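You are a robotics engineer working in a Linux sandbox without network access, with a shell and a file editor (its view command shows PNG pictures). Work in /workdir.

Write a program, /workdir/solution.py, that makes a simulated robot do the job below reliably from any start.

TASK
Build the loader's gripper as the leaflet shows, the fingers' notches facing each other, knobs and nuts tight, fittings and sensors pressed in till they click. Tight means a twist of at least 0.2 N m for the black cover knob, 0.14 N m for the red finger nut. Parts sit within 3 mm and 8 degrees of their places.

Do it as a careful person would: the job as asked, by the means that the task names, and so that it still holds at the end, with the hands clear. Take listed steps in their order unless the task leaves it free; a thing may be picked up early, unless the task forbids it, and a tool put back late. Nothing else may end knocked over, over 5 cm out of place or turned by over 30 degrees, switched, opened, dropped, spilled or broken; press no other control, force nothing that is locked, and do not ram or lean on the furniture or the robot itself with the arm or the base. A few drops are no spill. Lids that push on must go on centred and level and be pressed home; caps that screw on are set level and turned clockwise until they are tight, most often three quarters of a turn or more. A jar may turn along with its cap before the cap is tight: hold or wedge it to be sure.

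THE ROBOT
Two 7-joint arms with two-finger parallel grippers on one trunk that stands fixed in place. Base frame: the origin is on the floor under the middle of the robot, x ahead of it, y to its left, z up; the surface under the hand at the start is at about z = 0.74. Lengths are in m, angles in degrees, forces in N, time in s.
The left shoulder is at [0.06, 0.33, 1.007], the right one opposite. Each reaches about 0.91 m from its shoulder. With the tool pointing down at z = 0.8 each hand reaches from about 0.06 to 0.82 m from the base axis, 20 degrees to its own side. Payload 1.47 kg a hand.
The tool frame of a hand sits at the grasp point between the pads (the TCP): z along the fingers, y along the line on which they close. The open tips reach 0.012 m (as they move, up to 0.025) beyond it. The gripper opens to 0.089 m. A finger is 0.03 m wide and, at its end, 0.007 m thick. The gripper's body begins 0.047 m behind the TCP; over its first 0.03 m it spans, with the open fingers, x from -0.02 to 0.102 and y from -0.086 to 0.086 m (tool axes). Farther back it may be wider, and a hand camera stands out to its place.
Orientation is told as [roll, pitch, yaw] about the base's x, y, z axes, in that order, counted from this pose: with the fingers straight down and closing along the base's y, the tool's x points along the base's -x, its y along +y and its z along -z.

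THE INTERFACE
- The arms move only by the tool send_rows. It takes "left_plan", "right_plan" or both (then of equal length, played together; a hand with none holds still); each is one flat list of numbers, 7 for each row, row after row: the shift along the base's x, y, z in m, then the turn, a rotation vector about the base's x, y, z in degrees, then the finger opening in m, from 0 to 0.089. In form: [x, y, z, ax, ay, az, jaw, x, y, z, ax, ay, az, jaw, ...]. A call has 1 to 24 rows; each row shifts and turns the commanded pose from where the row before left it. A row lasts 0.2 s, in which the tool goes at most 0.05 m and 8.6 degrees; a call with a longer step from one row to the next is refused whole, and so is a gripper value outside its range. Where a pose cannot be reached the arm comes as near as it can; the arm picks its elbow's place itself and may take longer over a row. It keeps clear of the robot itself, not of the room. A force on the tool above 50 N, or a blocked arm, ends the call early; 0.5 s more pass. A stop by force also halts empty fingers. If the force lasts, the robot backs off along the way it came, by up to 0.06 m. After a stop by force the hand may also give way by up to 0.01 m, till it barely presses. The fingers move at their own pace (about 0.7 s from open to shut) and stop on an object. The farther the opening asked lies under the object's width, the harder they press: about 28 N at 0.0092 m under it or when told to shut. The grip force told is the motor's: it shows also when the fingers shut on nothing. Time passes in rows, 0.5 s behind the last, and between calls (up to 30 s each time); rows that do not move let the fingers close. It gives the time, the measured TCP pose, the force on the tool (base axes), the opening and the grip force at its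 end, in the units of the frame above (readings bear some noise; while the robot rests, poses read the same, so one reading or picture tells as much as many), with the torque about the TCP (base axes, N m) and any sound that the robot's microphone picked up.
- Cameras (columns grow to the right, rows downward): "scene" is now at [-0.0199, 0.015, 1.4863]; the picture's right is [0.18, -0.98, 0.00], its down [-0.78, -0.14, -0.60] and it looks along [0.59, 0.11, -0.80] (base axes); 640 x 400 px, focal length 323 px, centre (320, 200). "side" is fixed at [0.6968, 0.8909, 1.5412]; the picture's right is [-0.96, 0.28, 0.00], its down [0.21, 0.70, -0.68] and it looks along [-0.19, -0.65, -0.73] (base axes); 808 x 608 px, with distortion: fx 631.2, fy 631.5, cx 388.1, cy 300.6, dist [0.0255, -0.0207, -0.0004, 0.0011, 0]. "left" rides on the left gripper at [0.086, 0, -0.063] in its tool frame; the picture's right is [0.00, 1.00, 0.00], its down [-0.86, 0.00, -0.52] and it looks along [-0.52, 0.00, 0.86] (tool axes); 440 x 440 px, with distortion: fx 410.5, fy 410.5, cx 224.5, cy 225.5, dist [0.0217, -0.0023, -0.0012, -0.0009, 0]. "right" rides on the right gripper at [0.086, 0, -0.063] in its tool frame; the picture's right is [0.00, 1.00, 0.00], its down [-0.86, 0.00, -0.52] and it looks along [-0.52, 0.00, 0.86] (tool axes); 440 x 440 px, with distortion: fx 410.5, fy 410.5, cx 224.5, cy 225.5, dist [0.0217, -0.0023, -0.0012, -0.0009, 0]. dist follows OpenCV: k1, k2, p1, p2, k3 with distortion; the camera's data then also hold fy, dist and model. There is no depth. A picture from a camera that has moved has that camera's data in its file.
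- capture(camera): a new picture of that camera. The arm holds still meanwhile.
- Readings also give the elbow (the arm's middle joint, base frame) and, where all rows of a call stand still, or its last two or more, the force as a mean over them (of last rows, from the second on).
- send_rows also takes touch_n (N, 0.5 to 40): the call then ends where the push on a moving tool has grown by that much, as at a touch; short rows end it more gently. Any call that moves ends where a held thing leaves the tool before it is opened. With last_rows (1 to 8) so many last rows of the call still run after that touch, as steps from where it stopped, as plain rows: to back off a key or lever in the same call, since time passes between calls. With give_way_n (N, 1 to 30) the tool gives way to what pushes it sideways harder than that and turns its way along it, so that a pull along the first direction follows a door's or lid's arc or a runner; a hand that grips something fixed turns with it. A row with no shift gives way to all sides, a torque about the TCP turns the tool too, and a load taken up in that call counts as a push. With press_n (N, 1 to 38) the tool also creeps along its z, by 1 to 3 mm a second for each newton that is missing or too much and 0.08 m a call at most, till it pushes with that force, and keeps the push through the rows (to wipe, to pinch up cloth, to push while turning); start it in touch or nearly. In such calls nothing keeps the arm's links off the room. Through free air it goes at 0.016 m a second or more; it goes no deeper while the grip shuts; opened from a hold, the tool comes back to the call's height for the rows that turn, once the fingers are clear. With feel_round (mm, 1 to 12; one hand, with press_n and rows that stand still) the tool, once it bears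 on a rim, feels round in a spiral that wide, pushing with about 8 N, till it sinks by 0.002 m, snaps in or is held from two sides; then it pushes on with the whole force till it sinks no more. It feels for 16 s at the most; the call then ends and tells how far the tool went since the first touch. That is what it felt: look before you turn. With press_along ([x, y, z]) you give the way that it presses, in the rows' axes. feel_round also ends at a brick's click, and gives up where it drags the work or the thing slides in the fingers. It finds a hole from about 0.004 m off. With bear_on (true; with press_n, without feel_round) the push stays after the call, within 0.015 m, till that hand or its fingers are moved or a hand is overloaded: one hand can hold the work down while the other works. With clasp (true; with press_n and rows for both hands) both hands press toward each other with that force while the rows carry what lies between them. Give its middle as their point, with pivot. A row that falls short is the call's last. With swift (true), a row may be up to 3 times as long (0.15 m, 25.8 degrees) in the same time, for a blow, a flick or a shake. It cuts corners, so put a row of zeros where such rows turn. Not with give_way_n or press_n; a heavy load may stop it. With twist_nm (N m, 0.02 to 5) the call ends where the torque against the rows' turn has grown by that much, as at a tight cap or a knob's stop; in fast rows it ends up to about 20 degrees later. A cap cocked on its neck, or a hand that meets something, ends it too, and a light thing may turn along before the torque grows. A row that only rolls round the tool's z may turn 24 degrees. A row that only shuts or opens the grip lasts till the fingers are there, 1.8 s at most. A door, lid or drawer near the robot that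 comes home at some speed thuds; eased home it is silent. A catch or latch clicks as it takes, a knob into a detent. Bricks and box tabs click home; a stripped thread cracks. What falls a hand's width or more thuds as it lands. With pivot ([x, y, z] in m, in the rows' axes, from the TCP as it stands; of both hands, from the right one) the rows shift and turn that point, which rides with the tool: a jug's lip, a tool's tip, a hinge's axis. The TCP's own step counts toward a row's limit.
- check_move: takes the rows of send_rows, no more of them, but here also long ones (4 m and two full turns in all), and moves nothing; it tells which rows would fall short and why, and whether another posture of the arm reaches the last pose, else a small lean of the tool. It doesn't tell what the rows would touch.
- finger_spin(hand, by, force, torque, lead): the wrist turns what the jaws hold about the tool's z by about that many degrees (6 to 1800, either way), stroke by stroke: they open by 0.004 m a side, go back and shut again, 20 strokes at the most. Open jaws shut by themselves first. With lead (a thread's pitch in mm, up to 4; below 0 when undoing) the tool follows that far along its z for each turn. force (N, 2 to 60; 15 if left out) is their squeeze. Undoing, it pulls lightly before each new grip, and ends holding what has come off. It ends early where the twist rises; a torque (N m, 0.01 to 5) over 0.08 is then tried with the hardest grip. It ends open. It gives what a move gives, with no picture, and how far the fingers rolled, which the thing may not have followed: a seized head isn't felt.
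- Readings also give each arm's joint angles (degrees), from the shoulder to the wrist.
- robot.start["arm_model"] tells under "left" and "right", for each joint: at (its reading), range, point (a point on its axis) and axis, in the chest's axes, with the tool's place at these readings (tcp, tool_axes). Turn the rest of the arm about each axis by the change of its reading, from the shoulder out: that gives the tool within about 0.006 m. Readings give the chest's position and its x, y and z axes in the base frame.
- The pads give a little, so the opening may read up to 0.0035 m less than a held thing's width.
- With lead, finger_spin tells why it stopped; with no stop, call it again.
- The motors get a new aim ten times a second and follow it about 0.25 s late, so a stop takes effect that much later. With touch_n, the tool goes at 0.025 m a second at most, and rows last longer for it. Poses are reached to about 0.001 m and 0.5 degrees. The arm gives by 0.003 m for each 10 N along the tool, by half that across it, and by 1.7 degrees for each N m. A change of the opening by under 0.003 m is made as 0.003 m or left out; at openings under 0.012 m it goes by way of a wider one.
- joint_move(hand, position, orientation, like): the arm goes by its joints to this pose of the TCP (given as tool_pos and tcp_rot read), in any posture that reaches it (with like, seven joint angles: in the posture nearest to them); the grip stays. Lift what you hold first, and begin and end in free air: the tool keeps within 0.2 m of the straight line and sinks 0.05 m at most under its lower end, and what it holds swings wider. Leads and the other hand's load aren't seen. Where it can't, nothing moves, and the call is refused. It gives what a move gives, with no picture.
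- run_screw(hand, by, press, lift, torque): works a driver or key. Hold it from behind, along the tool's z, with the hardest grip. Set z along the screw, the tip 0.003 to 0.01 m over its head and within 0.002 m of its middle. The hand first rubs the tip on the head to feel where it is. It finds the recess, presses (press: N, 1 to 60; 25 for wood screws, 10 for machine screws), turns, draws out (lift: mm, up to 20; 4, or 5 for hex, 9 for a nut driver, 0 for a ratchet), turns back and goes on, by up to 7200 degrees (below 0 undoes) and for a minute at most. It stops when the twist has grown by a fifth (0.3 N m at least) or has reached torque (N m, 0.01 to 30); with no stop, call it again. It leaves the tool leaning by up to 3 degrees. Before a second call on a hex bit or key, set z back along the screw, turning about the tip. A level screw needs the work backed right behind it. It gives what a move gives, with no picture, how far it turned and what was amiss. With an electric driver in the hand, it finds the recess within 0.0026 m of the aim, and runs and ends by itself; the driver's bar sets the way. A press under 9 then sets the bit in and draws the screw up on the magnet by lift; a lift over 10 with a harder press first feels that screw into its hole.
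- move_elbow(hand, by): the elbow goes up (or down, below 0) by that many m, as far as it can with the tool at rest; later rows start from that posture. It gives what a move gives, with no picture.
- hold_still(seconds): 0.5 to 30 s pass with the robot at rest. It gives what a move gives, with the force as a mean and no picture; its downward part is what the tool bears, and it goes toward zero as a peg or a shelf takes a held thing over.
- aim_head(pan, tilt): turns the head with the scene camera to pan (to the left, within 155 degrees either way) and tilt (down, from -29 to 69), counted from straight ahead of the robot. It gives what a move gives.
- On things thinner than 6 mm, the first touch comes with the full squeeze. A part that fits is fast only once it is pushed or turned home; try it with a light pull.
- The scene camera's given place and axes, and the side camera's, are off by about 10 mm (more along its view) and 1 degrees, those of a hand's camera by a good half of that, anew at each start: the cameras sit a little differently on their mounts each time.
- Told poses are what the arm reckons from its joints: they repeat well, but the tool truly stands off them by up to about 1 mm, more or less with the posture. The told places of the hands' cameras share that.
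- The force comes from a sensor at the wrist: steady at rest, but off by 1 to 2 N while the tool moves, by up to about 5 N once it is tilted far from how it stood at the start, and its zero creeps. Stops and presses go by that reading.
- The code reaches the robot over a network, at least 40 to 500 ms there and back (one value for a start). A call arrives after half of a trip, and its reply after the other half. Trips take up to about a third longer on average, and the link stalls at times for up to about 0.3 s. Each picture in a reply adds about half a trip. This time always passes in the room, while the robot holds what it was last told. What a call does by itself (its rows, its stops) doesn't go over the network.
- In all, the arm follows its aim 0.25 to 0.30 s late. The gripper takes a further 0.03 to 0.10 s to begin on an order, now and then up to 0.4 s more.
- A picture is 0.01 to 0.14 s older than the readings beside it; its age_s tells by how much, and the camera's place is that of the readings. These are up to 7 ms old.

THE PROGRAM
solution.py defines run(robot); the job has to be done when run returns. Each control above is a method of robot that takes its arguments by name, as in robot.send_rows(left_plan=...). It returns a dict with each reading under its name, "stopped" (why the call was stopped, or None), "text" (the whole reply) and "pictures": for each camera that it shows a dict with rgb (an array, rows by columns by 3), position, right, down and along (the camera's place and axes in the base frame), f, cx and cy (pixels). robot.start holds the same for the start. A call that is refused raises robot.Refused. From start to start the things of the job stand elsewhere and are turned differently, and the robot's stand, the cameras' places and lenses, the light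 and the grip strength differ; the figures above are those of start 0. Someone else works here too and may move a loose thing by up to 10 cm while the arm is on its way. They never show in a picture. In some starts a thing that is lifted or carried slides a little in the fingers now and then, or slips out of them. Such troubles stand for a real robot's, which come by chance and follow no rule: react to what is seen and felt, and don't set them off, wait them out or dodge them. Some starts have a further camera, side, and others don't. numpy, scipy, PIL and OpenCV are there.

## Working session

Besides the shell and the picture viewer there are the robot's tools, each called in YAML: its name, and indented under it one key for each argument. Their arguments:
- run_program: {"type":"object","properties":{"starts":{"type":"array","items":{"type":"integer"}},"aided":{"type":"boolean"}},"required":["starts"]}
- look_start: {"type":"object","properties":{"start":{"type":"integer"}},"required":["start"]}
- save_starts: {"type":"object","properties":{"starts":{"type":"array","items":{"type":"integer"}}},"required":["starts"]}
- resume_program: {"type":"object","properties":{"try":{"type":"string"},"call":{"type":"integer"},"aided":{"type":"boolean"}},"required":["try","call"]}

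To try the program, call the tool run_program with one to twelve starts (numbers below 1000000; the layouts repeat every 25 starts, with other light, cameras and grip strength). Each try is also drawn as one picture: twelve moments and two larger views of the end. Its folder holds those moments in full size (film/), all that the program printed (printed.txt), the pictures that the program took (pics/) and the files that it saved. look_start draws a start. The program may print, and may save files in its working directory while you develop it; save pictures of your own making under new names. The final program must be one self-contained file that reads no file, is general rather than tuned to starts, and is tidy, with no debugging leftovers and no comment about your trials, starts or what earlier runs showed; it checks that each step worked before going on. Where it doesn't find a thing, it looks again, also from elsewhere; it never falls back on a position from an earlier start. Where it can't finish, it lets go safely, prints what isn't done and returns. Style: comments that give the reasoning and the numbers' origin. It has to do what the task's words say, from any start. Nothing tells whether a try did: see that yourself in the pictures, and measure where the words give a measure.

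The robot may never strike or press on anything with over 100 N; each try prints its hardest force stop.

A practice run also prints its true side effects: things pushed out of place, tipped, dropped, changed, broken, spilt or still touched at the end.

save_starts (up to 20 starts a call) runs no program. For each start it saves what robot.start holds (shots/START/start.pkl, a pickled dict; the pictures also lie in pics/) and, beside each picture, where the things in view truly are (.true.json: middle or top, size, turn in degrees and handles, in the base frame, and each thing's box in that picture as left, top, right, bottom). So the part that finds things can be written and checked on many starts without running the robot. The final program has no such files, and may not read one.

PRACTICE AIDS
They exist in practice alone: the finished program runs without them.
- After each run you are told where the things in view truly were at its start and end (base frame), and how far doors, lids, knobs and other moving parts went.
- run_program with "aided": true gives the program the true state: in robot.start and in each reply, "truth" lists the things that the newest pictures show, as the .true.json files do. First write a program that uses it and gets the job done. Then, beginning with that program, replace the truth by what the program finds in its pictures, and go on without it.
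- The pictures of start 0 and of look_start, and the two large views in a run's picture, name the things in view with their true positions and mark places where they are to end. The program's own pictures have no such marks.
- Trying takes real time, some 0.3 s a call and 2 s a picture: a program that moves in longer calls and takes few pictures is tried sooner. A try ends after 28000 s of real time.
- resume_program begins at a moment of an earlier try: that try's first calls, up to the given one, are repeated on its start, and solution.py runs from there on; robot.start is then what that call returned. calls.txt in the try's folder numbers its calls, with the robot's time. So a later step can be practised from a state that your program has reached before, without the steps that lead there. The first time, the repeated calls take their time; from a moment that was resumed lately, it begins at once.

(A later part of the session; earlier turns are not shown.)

```bash
cd /workdir && cat src/50_scene.py src/60_arm.py
```

```text
# --------------------------------------------------------------------------
# What is where, and what room there is for the hand
# --------------------------------------------------------------------------

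TABLE = 0.74  # the level that the task gives; the calibration refines it
MAP_CORNER, MAP_SIZE, CELL = np.array([0.1, -0.9]), (720, 1200), 1.5 * MM
COARSE = 3  # cells of the map to one cell of the relief
RELIEF_LEVELS = np.array([0, 10, 20, 30, 45, 60, 80, 100, 125, 150, 180, 210, 240, 270]) * MM
TALLEST = 0.29  # the leaflet, an A3 sheet that leans back


def box_points(box, step):
    """Points on the faces of a box."""
    spans = [np.linspace(a, b, int(abs(b - a) / step) + 2) for a, b in np.transpose(box)]
    grid = np.stack(np.meshgrid(*spans, indexing="ij"), -1)
    faces = np.ones(grid.shape[:3], bool)
    faces[1:-1, 1:-1, 1:-1] = False
    return grid[faces]


@functools.cache
def hand_points(narrow, wide):
    """Tool-frame points on the fingers as they move between two openings, and on the rest of the hand."""
    fingers = [box_points(box, 3.5 * MM) for width in {narrow, wide} for box in finger_boxes(width)]
    tip, knuckle = tip_reach(narrow) / MM, wide / MM / 2 + 50
    boxes = [((-16, -knuckle, tip - 95), (16, knuckle, tip - 58)),
             ((-24, -52, -75), (24, 52, -44)), ((-38, -52, -155), (38, 52, -72)),  # the gripper's body
             ((-57, -18, -120), (-33, 18, -80)),  # its plug
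             ((30, -15, -100), (110, 15, -55)),  # the camera on its bracket
             ((-50, -50, -290), (50, 50, -160))]  # the wrist
    return np.concatenate(fingers), np.concatenate([box_points(np.array(box) * MM, 14 * MM) for box in boxes])


def cells_of(points):
    index = ((points[..., :2] - MAP_CORNER) / CELL).astype(int)
    return np.clip(index[..., 0], 0, MAP_SIZE[0] - 1), np.clip(index[..., 1], 0, MAP_SIZE[1] - 1)


class Heights:
    """A height map, widened by three margins: for fingertips, for the hand, and for travel."""

    def __init__(self, heights):
        self.tight, self.loose, self.wide = (cv2.dilate(heights, disc(n)) for n in (1, 6, 12))

    @staticmethod
    def gaps(heights, poses, points):
        """For each pose, how far the points stay above the map."""
        poses = np.asarray(poses, np.float32)
        placed = points.astype(np.float32) @ poses[:, :3, :3].transpose(0, 2, 1) + poses[:, None, :3, 3]
        return (placed[..., 2] - heights[cells_of(placed)]).min(1)

    def safe_levels(self, path, points):
        """Heights along a path of tool poses that keep the points 12 mm over everything."""
        moves = np.linalg.norm(np.diff(path[:, :2, 3], axis=0), axis=1)
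        swings = 0.1 * np.linalg.norm(np.diff(path[:, :3, 0], axis=0), axis=1)  # of the camera, 0.1 m out
        run = np.cumsum(np.r_[0, moves + swings])
        # The ends may lie close beside something tall, which the arm then need not rise over.
        at_ends = np.minimum(run, run[-1] - run) < 0.03
        gaps = self.gaps(self.wide, path, points)
        gaps[at_ends] = np.maximum(gaps[at_ends], self.gaps(self.tight, path[at_ends], points) - 0.05)
        needed = path[:, 2, 3] + 0.012 - gaps
        needed[[0, -1]] = np.maximum(needed, path[:, 2, 3])[[0, -1]]
        # One rise and one descent; the arm cuts corners, so neither is steeper than 45 degrees.
        levels = np.minimum(np.maximum.accumulate(needed), np.maximum.accumulate(needed[::-1])[::-1])
        return (levels - np.abs(run[:, None] - run)).max(1)

    def crowding(self, tools, narrow, wide):
        """0 where the hand has room, 1 where the fingers come near something, infinite where it collides."""
        fingers, rest = hand_points(narrow, wide)
        fits = (self.gaps(self.tight, tools, fingers) > 0.5 * MM) & (self.gaps(self.loose, tools, rest) > 4 * MM)
        return np.where(fits, self.gaps(self.loose, tools, fingers) < 0, np.inf)


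class Thing:
    def __init__(self, kind, pose, merit=1.0):
        self.kind, self.pose, self.merit = kind, pose, merit
        self.fixed = False  # part of the bench or of the assembly

    @property
    def middle(self):
        return apply(self.pose, self.kind.middle)


class Scene:
    """Known things, and a relief of whatever else hides the mat."""

    def __init__(self, body):
        self.body = Thing(BODY, body)
        self.body.fixed = True
        self.level = body[2, 3]
        self.things = [self.body]
        index = np.indices((MAP_SIZE[0] // COARSE, MAP_SIZE[1] // COARSE)).reshape(2, -1).T
        self.ground = MAP_CORNER + (index + 0.5) * CELL * COARSE
        self.relief = np.full(len(self.ground), TALLEST)

    def loose(self, kind=None):
        return [thing for thing in self.things if not thing.fixed and kind in (None, thing.kind)]

    def solids(self, without=None, error=np.eye(4)):
        return [(thing.kind.shape, error @ thing.pose) for thing in self.things if thing.fixed and thing is not without]

    def heights(self, without=None):
        relief = self.relief.astype(np.float32).reshape(MAP_SIZE[0] // COARSE, -1)
        relief = cv2.medianBlur(relief, 3)  # scratches and grain are no obstacles
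        ahead, aside = np.moveaxis(self.ground.reshape(*relief.shape, 2) - self.body.pose[:2, 3], -1, 0)
        # Tall things stand in a row behind the body. What hides the mat elsewhere is a part
        # (55 mm at the most), or lies past the table's edge.
        relief[ahead < 0.11] = relief[ahead < 0.11].clip(0, 0.055)
        # The leaflet, straight behind the body, leans back by 0.14 m over its height of 0.28 m.
        foot = np.maximum.accumulate(np.where(relief == 0, ahead, -1), 0)
        slope = ndimage.maximum_filter1d(0.005 + 2.2 * (ahead - foot), 13, 1)
        behind = (ahead >= 0.11) & (np.abs(aside) < 0.35)
        relief[behind] = np.minimum(relief, np.maximum(slope, 0.03))[behind]
        heights = np.kron(relief, np.ones((COARSE, COARSE), np.float32)) + np.float32(self.level)
        for thing in self.things:
            if thing is not without:
                points = apply(thing.pose, thing.kind.skin)
                np.maximum.at(heights, cells_of(points), points[:, 2].astype(np.float32))
        return Heights(heights)

    def carve(self, view):
        """The space between the camera and the mat, or a known thing, is free of anything else."""
        clear = view.masks["mat"].copy()
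        for thing in self.things:
            clear |= silhouette(view, thing.kind, thing.pose, 5)
        for height in RELIEF_LEVELS[RELIEF_LEVELS < view.eye[2] - self.level - 0.1]:
            cells = np.flatnonzero(self.relief > height)
            pixels = view.project(np.c_[self.ground[cells], np.full(len(cells), self.level + height)])
            shown = view.shows(pixels)
            u, v = np.round(pixels[shown]).astype(int).T
            self.relief[cells[shown][clear[v, u]]] = height

    def detect(self, view, kinds):
        """The things of these kinds that lie on the mat in this view."""
        pixel = (view.eye[2] - self.level) / view.focal[0]
        # No part is over 60 mm wide: anything that holds an 80 mm disc is the leaflet or the floor.
        depth = cv2.distanceTransform((~view.masks["mat"]).astype(np.uint8), cv2.DIST_L2, 5)
        ignored = ndimage.distance_transform_edt(depth * pixel < 0.04) * pixel < 0.04 if depth.max() * pixel > 0.04 \
            else np.zeros(depth.shape, bool)
        for thing in self.things:
            if thing.fixed and thing.kind is not TRESTLE:
                ignored |= silhouette(view, thing.kind, thing.pose, 2)
        found = []
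        while kinds:  # another pass finds things that touch one of their own colour
            seen = []
            for kind in kinds:
                for score, rest, T in Finder(view, kind, self.level, ignored).candidates():
                    if score > 0.3:
                        slack = (5, 5, 0, 0, 0, 10 * (rest.period > 0))
                        T = fit(view, kind.shape, T, pose(apply(T, kind.middle)), slack, 3 * MM, self.solids())
                        seen.append(Thing(kind, T, score * support_of(view, kind.shape, T, self.solids())[0]))
                        log("      seen", kind.name, seen[-1].middle * 1000, yaw_of(T), score, seen[-1].merit)  #DEV
            kinds = set()
            for thing in sorted(seen, key=lambda thing: -thing.merit):
                own = silhouette(view, thing.kind, thing.pose, 0)
                if thing.merit > 0.2 and (own & ignored).sum() < 0.4 * own.sum():
                    found.append(thing)
                    kinds.add(thing.kind)
                    ignored |= grown(own, 3)
        return found

    def notice(self, view, kinds=LOOSE_KINDS, newer=True):
        """Updates the things from a view that looks down; returns those taken over from it.

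        A thing seen whole in a `newer` view replaces its old record; else the clearer sight wins.
        """
        found = self.detect(view, kinds)
        for thing in self.loose():
            own = silhouette(view, thing.kind, thing.pose, 0) & ~view.blocked
            if newer and own.sum() > 100 and view.masks["mat"][own].mean() > 0.75:
                self.things.remove(thing)  # only mat lies there now
        for thing in found:
            twins = [other for other in self.loose(thing.kind)
                     if np.linalg.norm(other.middle - thing.middle) < 0.8 * thing.kind.radius]
            whole = view.shows(view.project(apply(thing.pose, thing.kind.skin))).mean() > 0.9
            if newer and whole or all(thing.merit > other.merit for other in twins):
                self.things = [other for other in self.things if other not in twins] + [thing]
        return [thing for thing in found if thing in self.things]


def find_body(view):
    """The support and pose of the likeliest body in a view that looks down; the camera may be uncalibrated."""
    best = (0.0, None)
    for score, _, T in Finder(view, BODY, TABLE, np.zeros_like(view.blocked)).candidates():
        if score > 0.3:
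            starts = [(x, 0, 0, 0, 0, yaw) for x in (-6, 0, 6) for yaw in (0, 180)]
            frame = pose(apply(T, BODY.middle), T[:3, :3])
            support, T = best_fit(view, BODY.shape, T, frame, (10, 10, 8, 1, 1, 3), 6 * MM, starts)
            log("      body", T[:3, 3] * 1000, yaw_of(T), score, support)  #DEV
            best = max(best, (support * score ** 0.5, T), key=lambda entry: entry[0])
    return best


def calibrate(sightings, body):
    """The body's pose and each camera's mount that best explain the sightings.

    A sighting is (hand, told camera pose, pose of the body in the camera's frame).
    """
    corners = box_corners(BODY.shape.bounds())

    def unpack(x):
        return nudged(body, (*x[:3], 0, 0, x[3])), {hand: nudged(np.eye(4), x[4 + 6 * i:10 + 6 * i])
                                                  for i, hand in enumerate(HANDS)}

    def misfit(x):
        T, mounts = unpack(x)
        errors = [(apply(told @ mounts[hand] @ seen, corners) - apply(T, corners)).ravel() / MM
                  for hand, told, seen in sightings]
        # Height is the weakest direction, so it leans on the table's given level.
        return np.concatenate(errors + [[5 * (T[2, 3] - TABLE) / MM], 0.02 * x[4:]])

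    x = optimize.least_squares(misfit, np.zeros(16), loss="soft_l1").x
    log("calibration", x, "rms", misfit(x)[:-13].reshape(-1, 24).std(1))  #DEV
    return unpack(x)


# --------------------------------------------------------------------------
# The arms
# --------------------------------------------------------------------------

class Kinematics:
    """The arm model of robot.start, to tell beforehand which poses an arm reaches."""

    def __init__(self, start, hand):
        model = start["arm_model"][hand]
        chest = pose(start["chest position"], np.array(start["chest axes"]).T)
        self.at = np.radians(model["at"])
        self.limits = np.radians(model["range"]).T
        self.points = apply(chest, model["point"])
        self.axes = unit(np.array(model["axis"]) @ chest[:3, :3].T)
        self.tool = chest @ pose(model["tcp"], np.array(model["tool_axes"]).T)
        self.shoulder = self.points[0]
        self.sense = np.sign(self.axes[0, 2])  # the left arm counts its rolling joints the other way

    def forward(self, joints):
        """Tool poses, joint axes and points on them, for rows of joint angles (radians)."""
        T = np.tile(np.eye(4), (len(joints), 1, 1))
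        axes, points = [], []
        for axis, point, angle in zip(self.axes, self.points, (joints - self.at).T):
            axes.append(T[:, :3, :3] @ axis)
            points.append(T[:, :3, :3] @ point + T[:, :3, 3])
            link = np.tile(np.eye(4), (len(joints), 1, 1))
            link[:, :3, :3] = Rotation.from_rotvec(np.outer(angle, axis)).as_matrix()
            link[:, :3, 3] = point - link[:, :3, :3] @ point
            T = T @ link
        return T @ self.tool, np.stack(axes, 1), np.stack(points, 1)

    def solve(self, targets, spare=7):
        """Elbow-up postures (degrees) for tool poses, and which of the poses are reached.

        Each joint keeps `spare` degrees more from its ends, so that corrections remain possible.
        """
        targets = np.array(targets)
        reach = targets[:, :3, 3] - self.shoulder
        bearing = np.arctan2(reach[:, 1], reach[:, 0])
        heading = np.arctan2(-targets[:, 0, 1], targets[:, 1, 1])  # where the hand camera's side faces
        rest = np.tile([0.0, 0.4, 0.0, 1.8, 0.0, 0.6, 0.0], (len(targets), 1))
        rest[:, 0] = self.sense * bearing
        rest[:, 6] = -self.sense * wrap(heading + np.pi - bearing, 2 * np.pi)
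        low, high = self.limits + np.radians(3 + spare) * np.array([[1], [-1]])
        low[3] = np.radians(28 + spare)  # at 23 the elbow is straight
        joints = np.clip(rest, low, high)
        for step in range(45):
            tools, axes, points = self.forward(joints)
            twist = Rotation.from_matrix(targets[:, :3, :3] @ tools[:, :3, :3].transpose(0, 2, 1)).as_rotvec()
            miss = np.c_[targets[:, :3, 3] - tools[:, :3, 3], 0.25 * twist]
            J = np.concatenate([np.cross(axes, tools[:, None, :3, 3] - points), 0.25 * axes], 2)
            pull = -0.2 * (step < 32) * joints * (0, 0, 1, 0, 0.5, 0, 0)
            free = np.ones_like(joints, bool)
            for _ in range(2):  # the second pass leaves out joints that run into their ends
                A = J * free[..., None]
                wish = pull * free
                lack = miss - (A * wish[..., None]).sum(1)
                gram = A.transpose(0, 2, 1) @ A + 2e-4 * np.eye(6)
                change = wish + (A @ np.linalg.solve(gram, lack[..., None]))[..., 0]
                free &= ~((joints <= low) & (change < 0) | (joints >= high) & (change > 0))
            change *= np.minimum(1, 0.35 / (np.abs(change).max(1, keepdims=True) + 1e-9))
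            joints = np.clip(joints + change, low, high)
        return np.degrees(joints), np.linalg.norm(miss, axis=1) < 1.0 * MM

    def strain(self, targets):
        """A cost for each tool pose: 0 in mid-range, growing toward the joints' ends, infinite out of reach."""
        if not len(targets):
            return np.zeros(0)
        joints, reached = self.solve(targets)
        _, _, upper_roll, elbow, fore_roll, wrist, roll = joints.T
        excess = [(np.abs(roll) - 130) / 35, (50 - elbow) / 15, (np.abs(fore_roll) - 80) / 50,
                  (np.abs(upper_roll) - 30) / 30, (np.abs(wrist) - 100) / 30]
        return np.where(reached, np.maximum(excess, 0).sum(0) + np.abs(roll) / 600, np.inf)


ROW_SHIFT, ROW_TURN, ROW_ROLL, CALL_ROWS = 0.048, 8.4, 23.5, 24  # just under the limits of send_rows
WIDE_OPEN = 0.089


class Arm:
    def __init__(self, robot, hand):
        self.robot, self.hand = robot, hand
        self.side = 1 if hand == "left" else -1
        self.kinematics = Kinematics(robot.start, hand)
        self.mount = np.eye(4)
        self.read(robot.start)
        self.aim = self.tool  # the commanded pose, from which the next row counts
        self.jaw = min(self.width, WIDE_OPEN)
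        self.load = None  # the Load that the hand holds

    def read(self, reply):
        roll, pitch, yaw = reply[f"{self.hand}_tcp_rot"]
        self.tool = pose(reply[f"{self.hand}_tool_pos"], tool_axes(yaw, pitch, roll))
        self.joints = np.array(reply[f"{self.hand}_joint angles"])
        self.force = np.array(reply[f"{self.hand}_contact_force"])
        self.moment = np.array(reply[f"{self.hand}_moment"])
        self.width = reply[f"{self.hand}_gripper_width"]
        self.reply = reply

    def play(self, poses, jaw=None, **options):
        """Sends one row for each pose; True if a stop ended them early."""
        self.jaw = self.jaw if jaw is None else float(np.clip(jaw, 0, WIDE_OPEN))
        for first in range(0, len(poses), CALL_ROWS):
            plan = []
            for T in poses[first:first + CALL_ROWS]:
                plan += [*(T[:3, 3] - self.aim[:3, 3]), *turn_vector(T[:3, :3] @ self.aim[:3, :3].T), self.jaw]
                self.aim = T
            reply = self.robot.send_rows(**{f"{self.hand}_plan": [float(v) for v in plan]}, **options)
            self.read(reply)
            log_reply(self, len(plan) // 7, options)  #DEV
            if reply["stopped"]:
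                self.aim = self.tool
            if self.load and self.width < self.load.width - 3 * MM:
                raise Trouble(f"the {self.load.kind.name} slipped out of the fingers")
            if reply["stopped"]:
                return True
        return False

    def line(self, start, end, shift=ROW_SHIFT, angle=ROW_TURN):
        """Poses in even steps along the straight way from start to end."""
        distance, rotation = apart(start, end)
        n = int(max(1, np.ceil(distance / shift), np.ceil(rotation / angle)))
        vector = turn_vector(end[:3, :3] @ start[:3, :3].T)
        return [pose(start[:3, 3] + (end[:3, 3] - start[:3, 3]) * k / n, turn(vector * k / n) @ start[:3, :3])
                for k in range(1, n + 1)]

    def move(self, target, shift=ROW_SHIFT, **options):
        return self.play(self.line(self.aim, target, shift), **options)

    def rise(self, height, **options):
        return self.move(shifted(self.aim, height * UP), 0.015, **options)

    def set_jaw(self, opening):
        self.play([self.aim], opening)

    def corrected(self, target):
        """Friction leaves the tool up to 1 mm off its aim; this is the aim that makes up for it."""
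        return shifted(target, (self.aim - self.tool)[:3, 3] * (1, 1, 0))

    def move_by_joints(self, target, like):
        angles = Rotation.from_matrix(target[:3, :3] @ DOWN_TOOL).as_euler("xyz", degrees=True)
        try:
            self.read(self.robot.joint_move(hand=self.hand, position=target[:3, 3].tolist(),
                                            orientation=angles.tolist(), like=like.tolist()))
        except self.robot.Refused:
            log("joint_move refused", self.hand, target[:3, 3], angles, like)  #DEV
            return False
        arrived = apart(self.tool, target)[0] < 5 * MM
        self.aim = target if arrived else self.tool
        log_reply(self, "joints", like.round())  #DEV
        return arrived

    def look(self):
        view = View(self.robot.capture(camera=self.hand)["pictures"][self.hand], self.mount, self.width)
        self.tool = view.tool  # this scatters less than the readings do
        log_view(self, view)  #DEV
        return view
```

```bash
cd /workdir && cat src/70_plan.py
```

```text
# --------------------------------------------------------------------------
# The leaflet's steps, and planning how to get a part from the mat to its place
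# --------------------------------------------------------------------------

class Step:
    """One part to mount: its place `at` (x, y, z in mm, yaw) on its parent, the body by default.

    mouth: how far over its place the part meets what guides it (mm).
    top: how far over its place the highest thing under it reaches.
    drop: how far over its place the fingers may let go of it.
    lean: how far the hand may lean while it holds the part there.
    twist: the twist (N m) that the task calls tight, for what is screwed on.
    """

    def __init__(self, name, kind, at, mouth, top=0.0, drop=0.0, lean=31, parent=None, twist=None, clicks=False):
        self.name, self.kind, self.parent, self.lean = name, kind, parent, lean
        self.local = flat_pose(*np.array(at[:3]) * MM, at[3])
        self.mouth, self.top, self.drop = mouth * MM, max(top, mouth) * MM, drop * MM
        self.twist, self.clicks = twist, clicks
        self.thing = None  # set once the part sits in its place

    def place(self, scene):
        return (self.parent.thing if self.parent else scene.body).pose @ self.local


def leaflet_steps():
    """The posts stand in the middle of the cover's slots, 53 mm out; the left rack's bar runs in front."""
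    sides = (("left", 1), ("right", -1))
    racks = [Step(f"{name} rack", RACK, (0, 53 * side, 36.2, 90 * side), 12, top=28) for name, side in sides]
    steps = [Step("pinion", PINION, (0, 0, 36.2, 0), 22), *racks,
             Step("cover", COVER, (0, 0, 48, 90), 16, top=43, drop=3.5)]
    steps += [Step(f"{name} knob", KNOB, (0, 98 * side, 54, 0), 9.2, lean=3, twist=0.2) for name, side in sides]
    for kind, height, options in ((RISER, 19.5, {}), (FINGER, 31.5, {}), (NUT, 45.5, {"lean": 3, "twist": 0.14})):
        mouth = 55 - height if kind is NUT else 44.5 - height  # the stud's top, or the post's
        steps += [Step(f"{name} {kind.name}", kind, (0, 0, height, 0), mouth, top=55 - height, parent=rack, **options)
                  for (name, _), rack in zip(sides, racks)]
    for kind, out in ((FITTING, 26), (SENSOR, 80)):
        steps += [Step(f"{name} {kind.name}", kind, (-50, out * side, 18, 0), 12, drop=5.5, lean=42, clicks=True)
                  for name, side in sides]
    return steps


class Grasp:
    """The tool's pose in the part's frame as it takes the part (`taking`) and then holds it (`local`).

    They differ where the fingers close askew and so turn the part square to themselves.
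    """

    def __init__(self, taking, local, width, opening, cost):
        self.taking, self.local, self.width, self.opening, self.cost = taking, local, width, opening, cost


class Plan:
    """An arm takes a thing with a grasp and brings it to `goal`: its place, or else a stop on the way."""

    def __init__(self, cost, arm=None, grasp=None, goal=None):
        self.cost, self.arm, self.grasp, self.goal = cost, arm, grasp, goal
        self.final = True


PITCHES = (0, 10, -10, 20, -20, 30, -30, 40, 50, 60)  # past 60 the gripper's body meets the table
RELEASE = 6 * MM  # how much the fingers open to let go


def pad_pose(grip, middle, axes, pitch, floor):
    """The tool pose that has a grip's middle between the pads and their lowest corner not under `floor`."""
    lean = np.radians(abs(pitch))
    aside = min(10, 0.225 * abs(pitch)) * MM  # a leaning pad takes the part near its low corner
    depth = min(grip.depth, (middle[2] - floor - (15.5 * MM - aside) * np.sin(lean)) / np.cos(lean))
    return pose(middle - axes @ (-np.sign(pitch) * aside, 0, tip_reach(grip.width) - depth), axes)


def grasps_of(kind, T, level, heights, skews=(0,)):
    """The grasps for which there is room around a part at pose T."""
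    grasps = []
    for grip, skew in itertools.product(kind.grips, skews):
        middle = apply(T, grip.middle)
        floor = max(level + 1.5 * MM, middle[2] - grip.depth)
        ways = [(np.degrees(np.arctan2(-x, y)) + flip + skew, pitch) for x, y, z in grip.lines @ T[:3, :3].T
                if abs(z) < 0.3 for flip in (0, 180) for pitch in PITCHES]
        if not ways:
            continue
        tools = np.array([pad_pose(grip, middle, tool_axes(*way), way[1], floor) for way in ways])
        squared = flat_pose(*middle, skew) @ pose(-middle) @ T
        span = round(grip.width + 0.031 * np.sin(np.radians(abs(skew))), 4)
        # Where it is cramped, the fingers open less or stay higher.
        choices = [(min(span + spare, WIDE_OPEN), rise) for rise in (0, 3 * MM, 6 * MM) for spare in (12 * MM, 6 * MM)]
        costs = np.full((len(choices), len(ways)), np.inf)
        for row, (opening, rise) in enumerate(choices):
            todo = costs.min(0) > 0.7 * row
            if todo.any():
                costs[row, todo] = 0.7 * row + heights.crowding(raised(tools[todo], rise), grip.width, opening)
        for tool, row, cost in zip(tools, costs.argmin(0), costs.min(0)):
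            opening, rise = choices[row]
            if np.isfinite(cost):
                tool = raised(tool, rise)
                grasps.append(Grasp(inverse(T) @ tool, inverse(squared) @ tool, grip.width, opening,
                                    cost + grip.cost + tilt_of(tool) / 15 + abs(skew) / 10))
    return grasps


def best_move(arms, T, grasps, goals, heights, lean, drop=0.0, onward=0.0):
    """The cheapest Plan from pose T to one of the goals, each of which has an `onward` cost."""
    best = Plan(np.inf)
    for width in {grasp.width for grasp in grasps}:
        group = [grasp for grasp in grasps if grasp.width == width]
        takings = T @ np.array([grasp.taking for grasp in group])
        ends = np.array(goals)[None] @ np.array([grasp.local for grasp in group])[:, None]
        upright = tilt_of(ends) <= lean
        if not upright.any():
            continue
        # With round parts many pairs of grasp and goal end in the same tool pose.
        _, first, again = np.unique(np.round(ends[upright].reshape(-1, 16) + 1e-5, 3), axis=0,
                                    return_index=True, return_inverse=True)
        distinct = ends[upright][first]
        room = 0.5 * heights.crowding(raised(distinct, drop), width, width + RELEASE)
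        for arm in arms:
            put = room + tilt_of(distinct) / 10
            put[np.isfinite(put)] += arm.kinematics.strain(distinct[np.isfinite(put)])
            costs = np.full(upright.shape, np.inf)
            costs[upright] = put[again.ravel()]
            useful = np.isfinite(costs).any(1)
            costs[useful] += arm.kinematics.strain(takings[useful])[:, None]
            costs += np.array([grasp.cost for grasp in group])[:, None] + onward
            i, j = np.unravel_index(costs.argmin(), costs.shape)
            if costs[i, j] < best.cost:
                best = Plan(costs[i, j], arm, group[i], goals[j])
    return best


def free_spot(scene, heights, kind):
    """A clear spot on the mat in front of the robot, where both hands reach in any yaw."""
    room = cv2.distanceTransform((heights.tight < scene.level + MM).astype(np.uint8), cv2.DIST_L2, 5) * CELL
    spots = np.array(list(itertools.product(np.arange(0.36, 0.58, 0.01), np.arange(-0.25, 0.25, 0.01))))
    merit = np.minimum(room[cells_of(spots)], kind.radius + 0.055) - 0.1 * np.linalg.norm(spots - (0.45, 0), axis=1)
    return spots[merit.argmax()]


def plan_for(scene, arms, thing, step):
    """Straight to the place if one arm can do that; else to a spot from which one can."""
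    kind, heights = thing.kind, scene.heights(without=thing)
    places = [step.place(scene) @ alike for alike in kind.alike]

    def direct(T):
        return best_move(arms, T, grasps_of(kind, T, scene.level, heights), places, heights, step.lean, step.drop)

    plan = direct(thing.pose)
    if plan.arm:
        return plan
    spot, rest = free_spot(scene, heights, kind), kind.rests[-1]
    period = rest.period or 30
    stops, onward = [], []
    for yaw in np.arange(0, period, 30):
        T = kind.lying(rest, *spot, scene.level, yaw)
        if heights.gaps(heights.loose, [T], kind.skin[::7])[0] > -MM:
            cost = direct(T).cost
            for spin in np.arange(0, 360, period):
                stops.append(kind.lying(rest, *spot, scene.level, yaw + spin))
                onward.append(cost)
    for skews in ((0,), (-15, 15, -30, 30)) if stops else ():
        grasps = grasps_of(kind, thing.pose, scene.level, heights, skews)
        plan = best_move(arms, thing.pose, grasps, stops, heights, 62, 3 * MM, np.array(onward))
        if plan.arm:
            plan.final = False
            return plan
    raise Trouble(f"no way was found to take the {kind.name}")
```

```bash
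cd /workdir && sed -n 1,260p src/80_job.py
```

```text
# --------------------------------------------------------------------------
# The job
# --------------------------------------------------------------------------

LOOKING_DOWN = 31  # the pitch at which a hand's camera looks straight down
THREAD_LEAD = {KNOB: 1.25 * MM, NUT: 1.0 * MM}  # M8 and M6


def eye_pose(target, distance, yaw, pitch=LOOKING_DOWN):
    """The tool pose whose camera looks at the target from that distance."""
    axes = tool_axes(yaw, pitch)
    return pose(np.array(target) - axes @ apply(CAMERA, (0, 0, distance)), axes)


class Load:
    """A part in the hand: its pose in the tool frame, and the opening that holds it."""

    def __init__(self, kind, local, width):
        self.kind, self.local, self.width = kind, local, width
        self.bias = None


class Job:
    def __init__(self, robot):
        self.robot = robot
        self.arms = [Arm(robot, hand) for hand in HANDS]
        self.scene = None
        self.steps = leaflet_steps()

    # ---- getting about

    def travel(self, arm, target, jaw=None):
        """Goes to the target by way of the postures between, as high as the map asks for."""
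        joints, reached = arm.kinematics.solve([target])
        if not reached[0]:
            raise Trouble("a pose is out of reach")
        distance, _ = apart(arm.aim, target)
        count = int(max(2, distance / 0.012, np.abs(joints[0] - arm.joints).max() / 4)) + 1
        shares = np.linspace(0, 1, count)
        path = arm.kinematics.forward(np.radians(arm.joints + np.outer(shares, joints[0] - arm.joints)))[0]
        for end, wanted, weights in ((0, arm.aim, 1 - shares), (-1, target, shares)):  # the model is a little off
            shift, twist = wanted[:3, 3] - path[end, :3, 3], turn_vector(wanted[:3, :3] @ path[end, :3, :3].T)
            path[:, :3, 3] += np.outer(weights, shift)
            path[:, :3, :3] = turn(np.outer(weights, twist)) @ path[:, :3, :3]
        if self.scene:
            path = self.clear_path(arm, path, jaw)
        if path[0, 2, 3] > arm.aim[2, 3] + 2 * MM:
            self.go(arm, [path[0]], shift=0.02)
        self.go(arm, path[1:], jaw, shift=0.03 if arm.load else ROW_SHIFT)
        if path[-1, 2, 3] > target[2, 3] + 0.1 * MM:
            self.go(arm, [target], shift=0.015)

    def clear_path(self, arm, path, jaw):
        """Lifts a path over what is in its way. Tall things stand at the back, where the arm
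        cannot reach over them, so there the path draws back toward the robot instead."""
        heights = self.scene.heights()
        widths = sorted(round(w, 3) for w in (arm.jaw, arm.jaw if jaw is None else jaw))
        points = np.concatenate(hand_points(*([round(arm.width, 3)] * 2 if arm.load else widths)))[::2]
        if arm.load:
            points = np.r_[points, apply(arm.load.local, arm.load.kind.skin[::11])]
        best = (np.inf, None)
        for back, aside in [(0, 0), *itertools.product((0.05, 0.11, 0.2), (0, 0.5, -0.5))]:
            detour = path.copy()
            detour[:, :2, 3] += np.outer(np.clip(path[:, 0, 3] - 0.55, 0, back), (-1, aside))
            detour = np.array([path[0], *arm.line(path[0], detour[0], 0.012), *detour[1:],
                               *arm.line(detour[-1], path[-1], 0.012)])
            detour[:, 2, 3] = heights.safe_levels(detour, points)
            climb = detour[:, 2, 3].max() - path[[0, -1], 2, 3].max()
            if climb + back < best[0] and arm.kinematics.solve(detour[::2], spare=0)[1].all():
                best = (climb + back, detour)
            if best[0] < 0.07:
                break
        if best[1] is None:
            raise Trouble("there is no clear way")
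        return best[1]

    @staticmethod
    def go(arm, path, jaw=None, shift=ROW_SHIFT):
        """Follows a path through free air in as few rows as their limits allow."""
        fine, last = [], arm.aim
        for T in path:
            fine += arm.line(last, T, shift / 4, ROW_TURN / 4)
            last = T
        rows = [arm.aim]
        for T, following in zip(fine, fine[1:]):
            distance, angle = apart(rows[-1], following)
            if distance > shift or angle > ROW_TURN:
                rows.append(T)
        if arm.play(rows[1:] + [fine[-1]], jaw):
            raise Trouble(f"the {arm.hand} arm was stopped: {arm.reply['stopped']}")
        if apart(arm.tool, fine[-1])[0] > 8 * MM:
            arm.aim = arm.tool
            raise Trouble(f"the {arm.hand} arm fell short")

    @staticmethod
    def repose(arm):
        """The arm picks its own elbow, which drifts; this brings back the posture that the plans assume."""
        joints, reached = arm.kinematics.solve([arm.aim])
        if reached[0] and np.abs(joints[0] - arm.joints).max() > 20:
            arm.move_by_joints(arm.aim, joints[0])

    @staticmethod
    def parking(arm):
        return eye_pose((0.42, 0.5 * arm.side, TABLE), 0.42, 180)

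    def park(self, arm):
        if apart(arm.aim, self.parking(arm))[0] > 0.02:
            self.travel(arm, self.parking(arm), WIDE_OPEN)
            self.repose(arm)

    def make_way(self, arm):
        for other in self.arms:
            if other is not arm:
                self.park(other)

    # ---- looking

    def unfold(self, arm):
        """From the start posture, with the elbow out, to the one with the elbow up."""
        target = self.parking(arm)
        joints = arm.kinematics.solve([target])[0][0]
        if not arm.move_by_joints(target, joints):
            self.go(arm, [pose(target[:3, 3], arm.aim[:3, :3])])
            if not arm.move_by_joints(target, joints):
                self.travel(arm, target)
                self.repose(arm)

    def sweep(self, arm, shift=(0, 0), yaw=180):
        """Six views of this arm's half of the mat; from 0.42 m up each covers 0.45 m square."""
        self.make_way(arm)
        views = []
        for x, y in ((0.42, 0.5), (0.75, 0.5), (0.75, 0.28), (0.75, 0.06), (0.42, 0.06), (0.42, 0.28)):
            target = eye_pose((x + shift[0], (y + shift[1]) * arm.side, TABLE), 0.42, yaw)
            if apart(arm.aim, target)[0] > 0.01:
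                self.travel(arm, target, WIDE_OPEN)
            views.append(arm.look())
        return views

    def sight_body(self, arm, body):
        """Views of the body from several sides, which also calibrate this hand's camera."""
        self.make_way(arm)
        middle = apply(body, BODY.middle)
        sightings = []
        for distance, way in ((0.34, 0), (0.25, 1), (0.25, -1)):
            ways = np.array(list(itertools.product((65, 45, 25), (5, 15, 25, 35, 45))))
            options = [eye_pose(middle, distance, 180 + way * turned, pitch) for turned, pitch in ways]
            costs = arm.kinematics.strain(options) + (ways @ (-1, 1) / 25 if way else np.abs(ways[:, 1] - 30) / 10)
            if not np.isfinite(costs.min()):
                continue
            self.travel(arm, options[costs.argmin()])
            view = arm.look()
            starts = [(*shift / MM, 0, 0, 0) for shift in slides(view, BODY.shape, body, 0.028)]
            support, T = best_fit(view, BODY.shape, body, pose(middle), (10, 10, 10, 2, 2, 2), 3 * MM, starts)
            if support > 0.55:
                T = fit(view, BODY.shape, T, pose(middle), (10, 10, 10, 3, 3, 3), 2 * MM)
                sightings.append((arm.hand, view.told, inverse(view.pose) @ T))
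            log("sighting", arm.hand, support)  #DEV
        if len(sightings) < 2:
            raise Trouble(f"the {arm.hand} camera does not make out the body")
        return sightings

    def survey(self):
        for arm in self.arms:
            self.unfold(arm)
        for shift in ((0, 0), (-0.06, -0.08)):
            views = {arm: self.sweep(arm, shift) for arm in self.arms}
            support, seen = max((find_body(view) for own in views.values() for view in own), key=lambda entry: entry[0])
            if support > 0.45:
                break
        else:
            raise Trouble("the gripper's body was not found")
        body = flat_pose(*seen[:2, 3], TABLE, yaw_of(seen))
        sightings = [entry for arm in self.arms[::-1] for entry in self.sight_body(arm, body)]
        body, mounts = calibrate(sightings, body)
        self.scene = Scene(body)
        for arm in self.arms:
            arm.mount = mounts[arm.hand]
            for view in views[arm]:
                view.remount(arm.mount)
        self.take_stock([view for own in views.values() for view in own])

    def take_stock(self, views):
        self.scene.things = [thing for thing in self.scene.things if thing.fixed]
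        for view in views:
            self.scene.notice(view, LOOSE_KINDS + (HOLDER,), newer=False)
        for view in views:
            self.scene.carve(view)
        log("stock", *[f"\n  {t.kind.name} {t.merit:.2f} {(t.middle * 1000).round()} {yaw_of(t.pose):.0f}" for t in sorted(self.scene.things, key=lambda t: t.kind.name)])  #DEV

    def look_over(self, arm, spot, least, near=None):
        """Looks down on a spot from at least that high, in a pose like `near`, and updates the scene."""
        self.make_way(arm)
        heights, near = self.scene.heights(), arm.aim if near is None else near
        options, costs = [], []
        for extra, pitch, yaw in itertools.product((0, 0.05, 0.1, 0.18), (LOOKING_DOWN, 42), range(0, 360, 15)):
            options.append(eye_pose((*spot[:2], self.scene.level), least + extra, yaw, pitch))
            costs.append(extra * 20 + (pitch > LOOKING_DOWN) + apart(options[-1], near)[1] / 120)
        points = np.concatenate(hand_points(WIDE_OPEN, WIDE_OPEN))[::2]
        costs = np.where(heights.gaps(heights.wide, options, points) > 0.012, costs + arm.kinematics.strain(options), np.inf)
        if not np.isfinite(costs.min()):
            raise Trouble("there is no room to look from")
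        self.travel(arm, options[costs.argmin()], WIDE_OPEN)
        self.repose(arm)
        view = arm.look()
        found = self.scene.notice(view)
        self.scene.carve(view)
        return found

    def locate(self, step):
        """A part for the step, freshly seen from near by, and the plan for it."""
        kind, place = step.kind, step.place(self.scene)
        for attempt in range(5):
            if not self.scene.loose(kind):
                shift = [(0, 0), (0.05, -0.08), (-0.05, 0.06)][attempt % 3]
                self.take_stock([view for arm in self.arms for view in self.sweep(arm, shift)])
                continue
            side = np.sign((place[:3, 3] - self.scene.body.pose[:3, 3])[1])
            thing = max(self.scene.loose(kind), key=lambda thing: side * thing.middle[1] + min(thing.merit, 0.4) * 3)
            plan = plan_for(self.scene, self.arms, thing, step)
            for least in (0.2 + kind.radius, 0.4):
                found = self.look_over(plan.arm, thing.middle, least, thing.pose @ plan.grasp.taking)
                found = [other for other in found if other.kind is kind]
                if found:
                    thing = min(found, key=lambda other: np.linalg.norm(other.middle - thing.middle))
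                    return thing, plan_for(self.scene, self.arms, thing, step)
            if thing in self.scene.things:
                self.scene.things.remove(thing)
        raise Trouble(f"no {kind.name} was found")

    @staticmethod
    def see_load(arm, view):
        """Measures how the part lies in the fingers; True if it has slid since the last look.

        Flat pads leave it three ways to slide: along their two sides, and by turning between
        them. One camera misjudges distance by a millimetre or two, but by the same in each
        look; so the first look, at which the part still lies on the mat, notes that bias.
        """
        load, shape = arm.load, arm.load.kind.shape
        pads, known = arm.tool @ pose((0, 0, tip_reach(load.width) - 6 * MM)), arm.tool @ load.local
        starts = [np.zeros(6)]
        if load.bias is None:
            known = fit(view, shape, known, pads, (1, 1.5, 0.3, 0.2, 0.2, 0.4), 2.5 * MM)
        else:
            starts += [(*(shift @ pads[:3, :3] / MM * (1, 0, 1)), 0, 0, 0) for shift in slides(view, shape, known, 0.01)]
            starts += [(0, 0, z, 0, pitch, 0) for z in (0, 4) for pitch in (-8, 8)]
        support, free = best_fit(view, shape, known, pads, (4, 0.5, 4, 0.2, 4, 0.2), 2 * MM, starts)
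        if support < 0.4:
            log("    load", support); log_fit(view, load.kind, free)  #DEV
            raise Trouble(f"it does not show how the {load.kind.name} lies in the fingers")
        if load.bias is None:
            load.bias = inverse(free) @ known
        T = free @ load.bias
        points = visible_edges(view, shape, known)[1]
        moved = np.linalg.norm(view.project(apply(T, points)) - view.project(apply(known, points)), axis=1)
        slid = moved.mean() > 2.5  # pixels; they are 0.3 mm here
        change = inverse(pads) @ T @ inverse(known) @ pads  #DEV
        log("    load", load.kind.name, support, moved.mean(), change[:3, 3] * 1000, turn_vector(change[:3, :3]), "SLID" * bool(slid))  #DEV
        if not slid:
```

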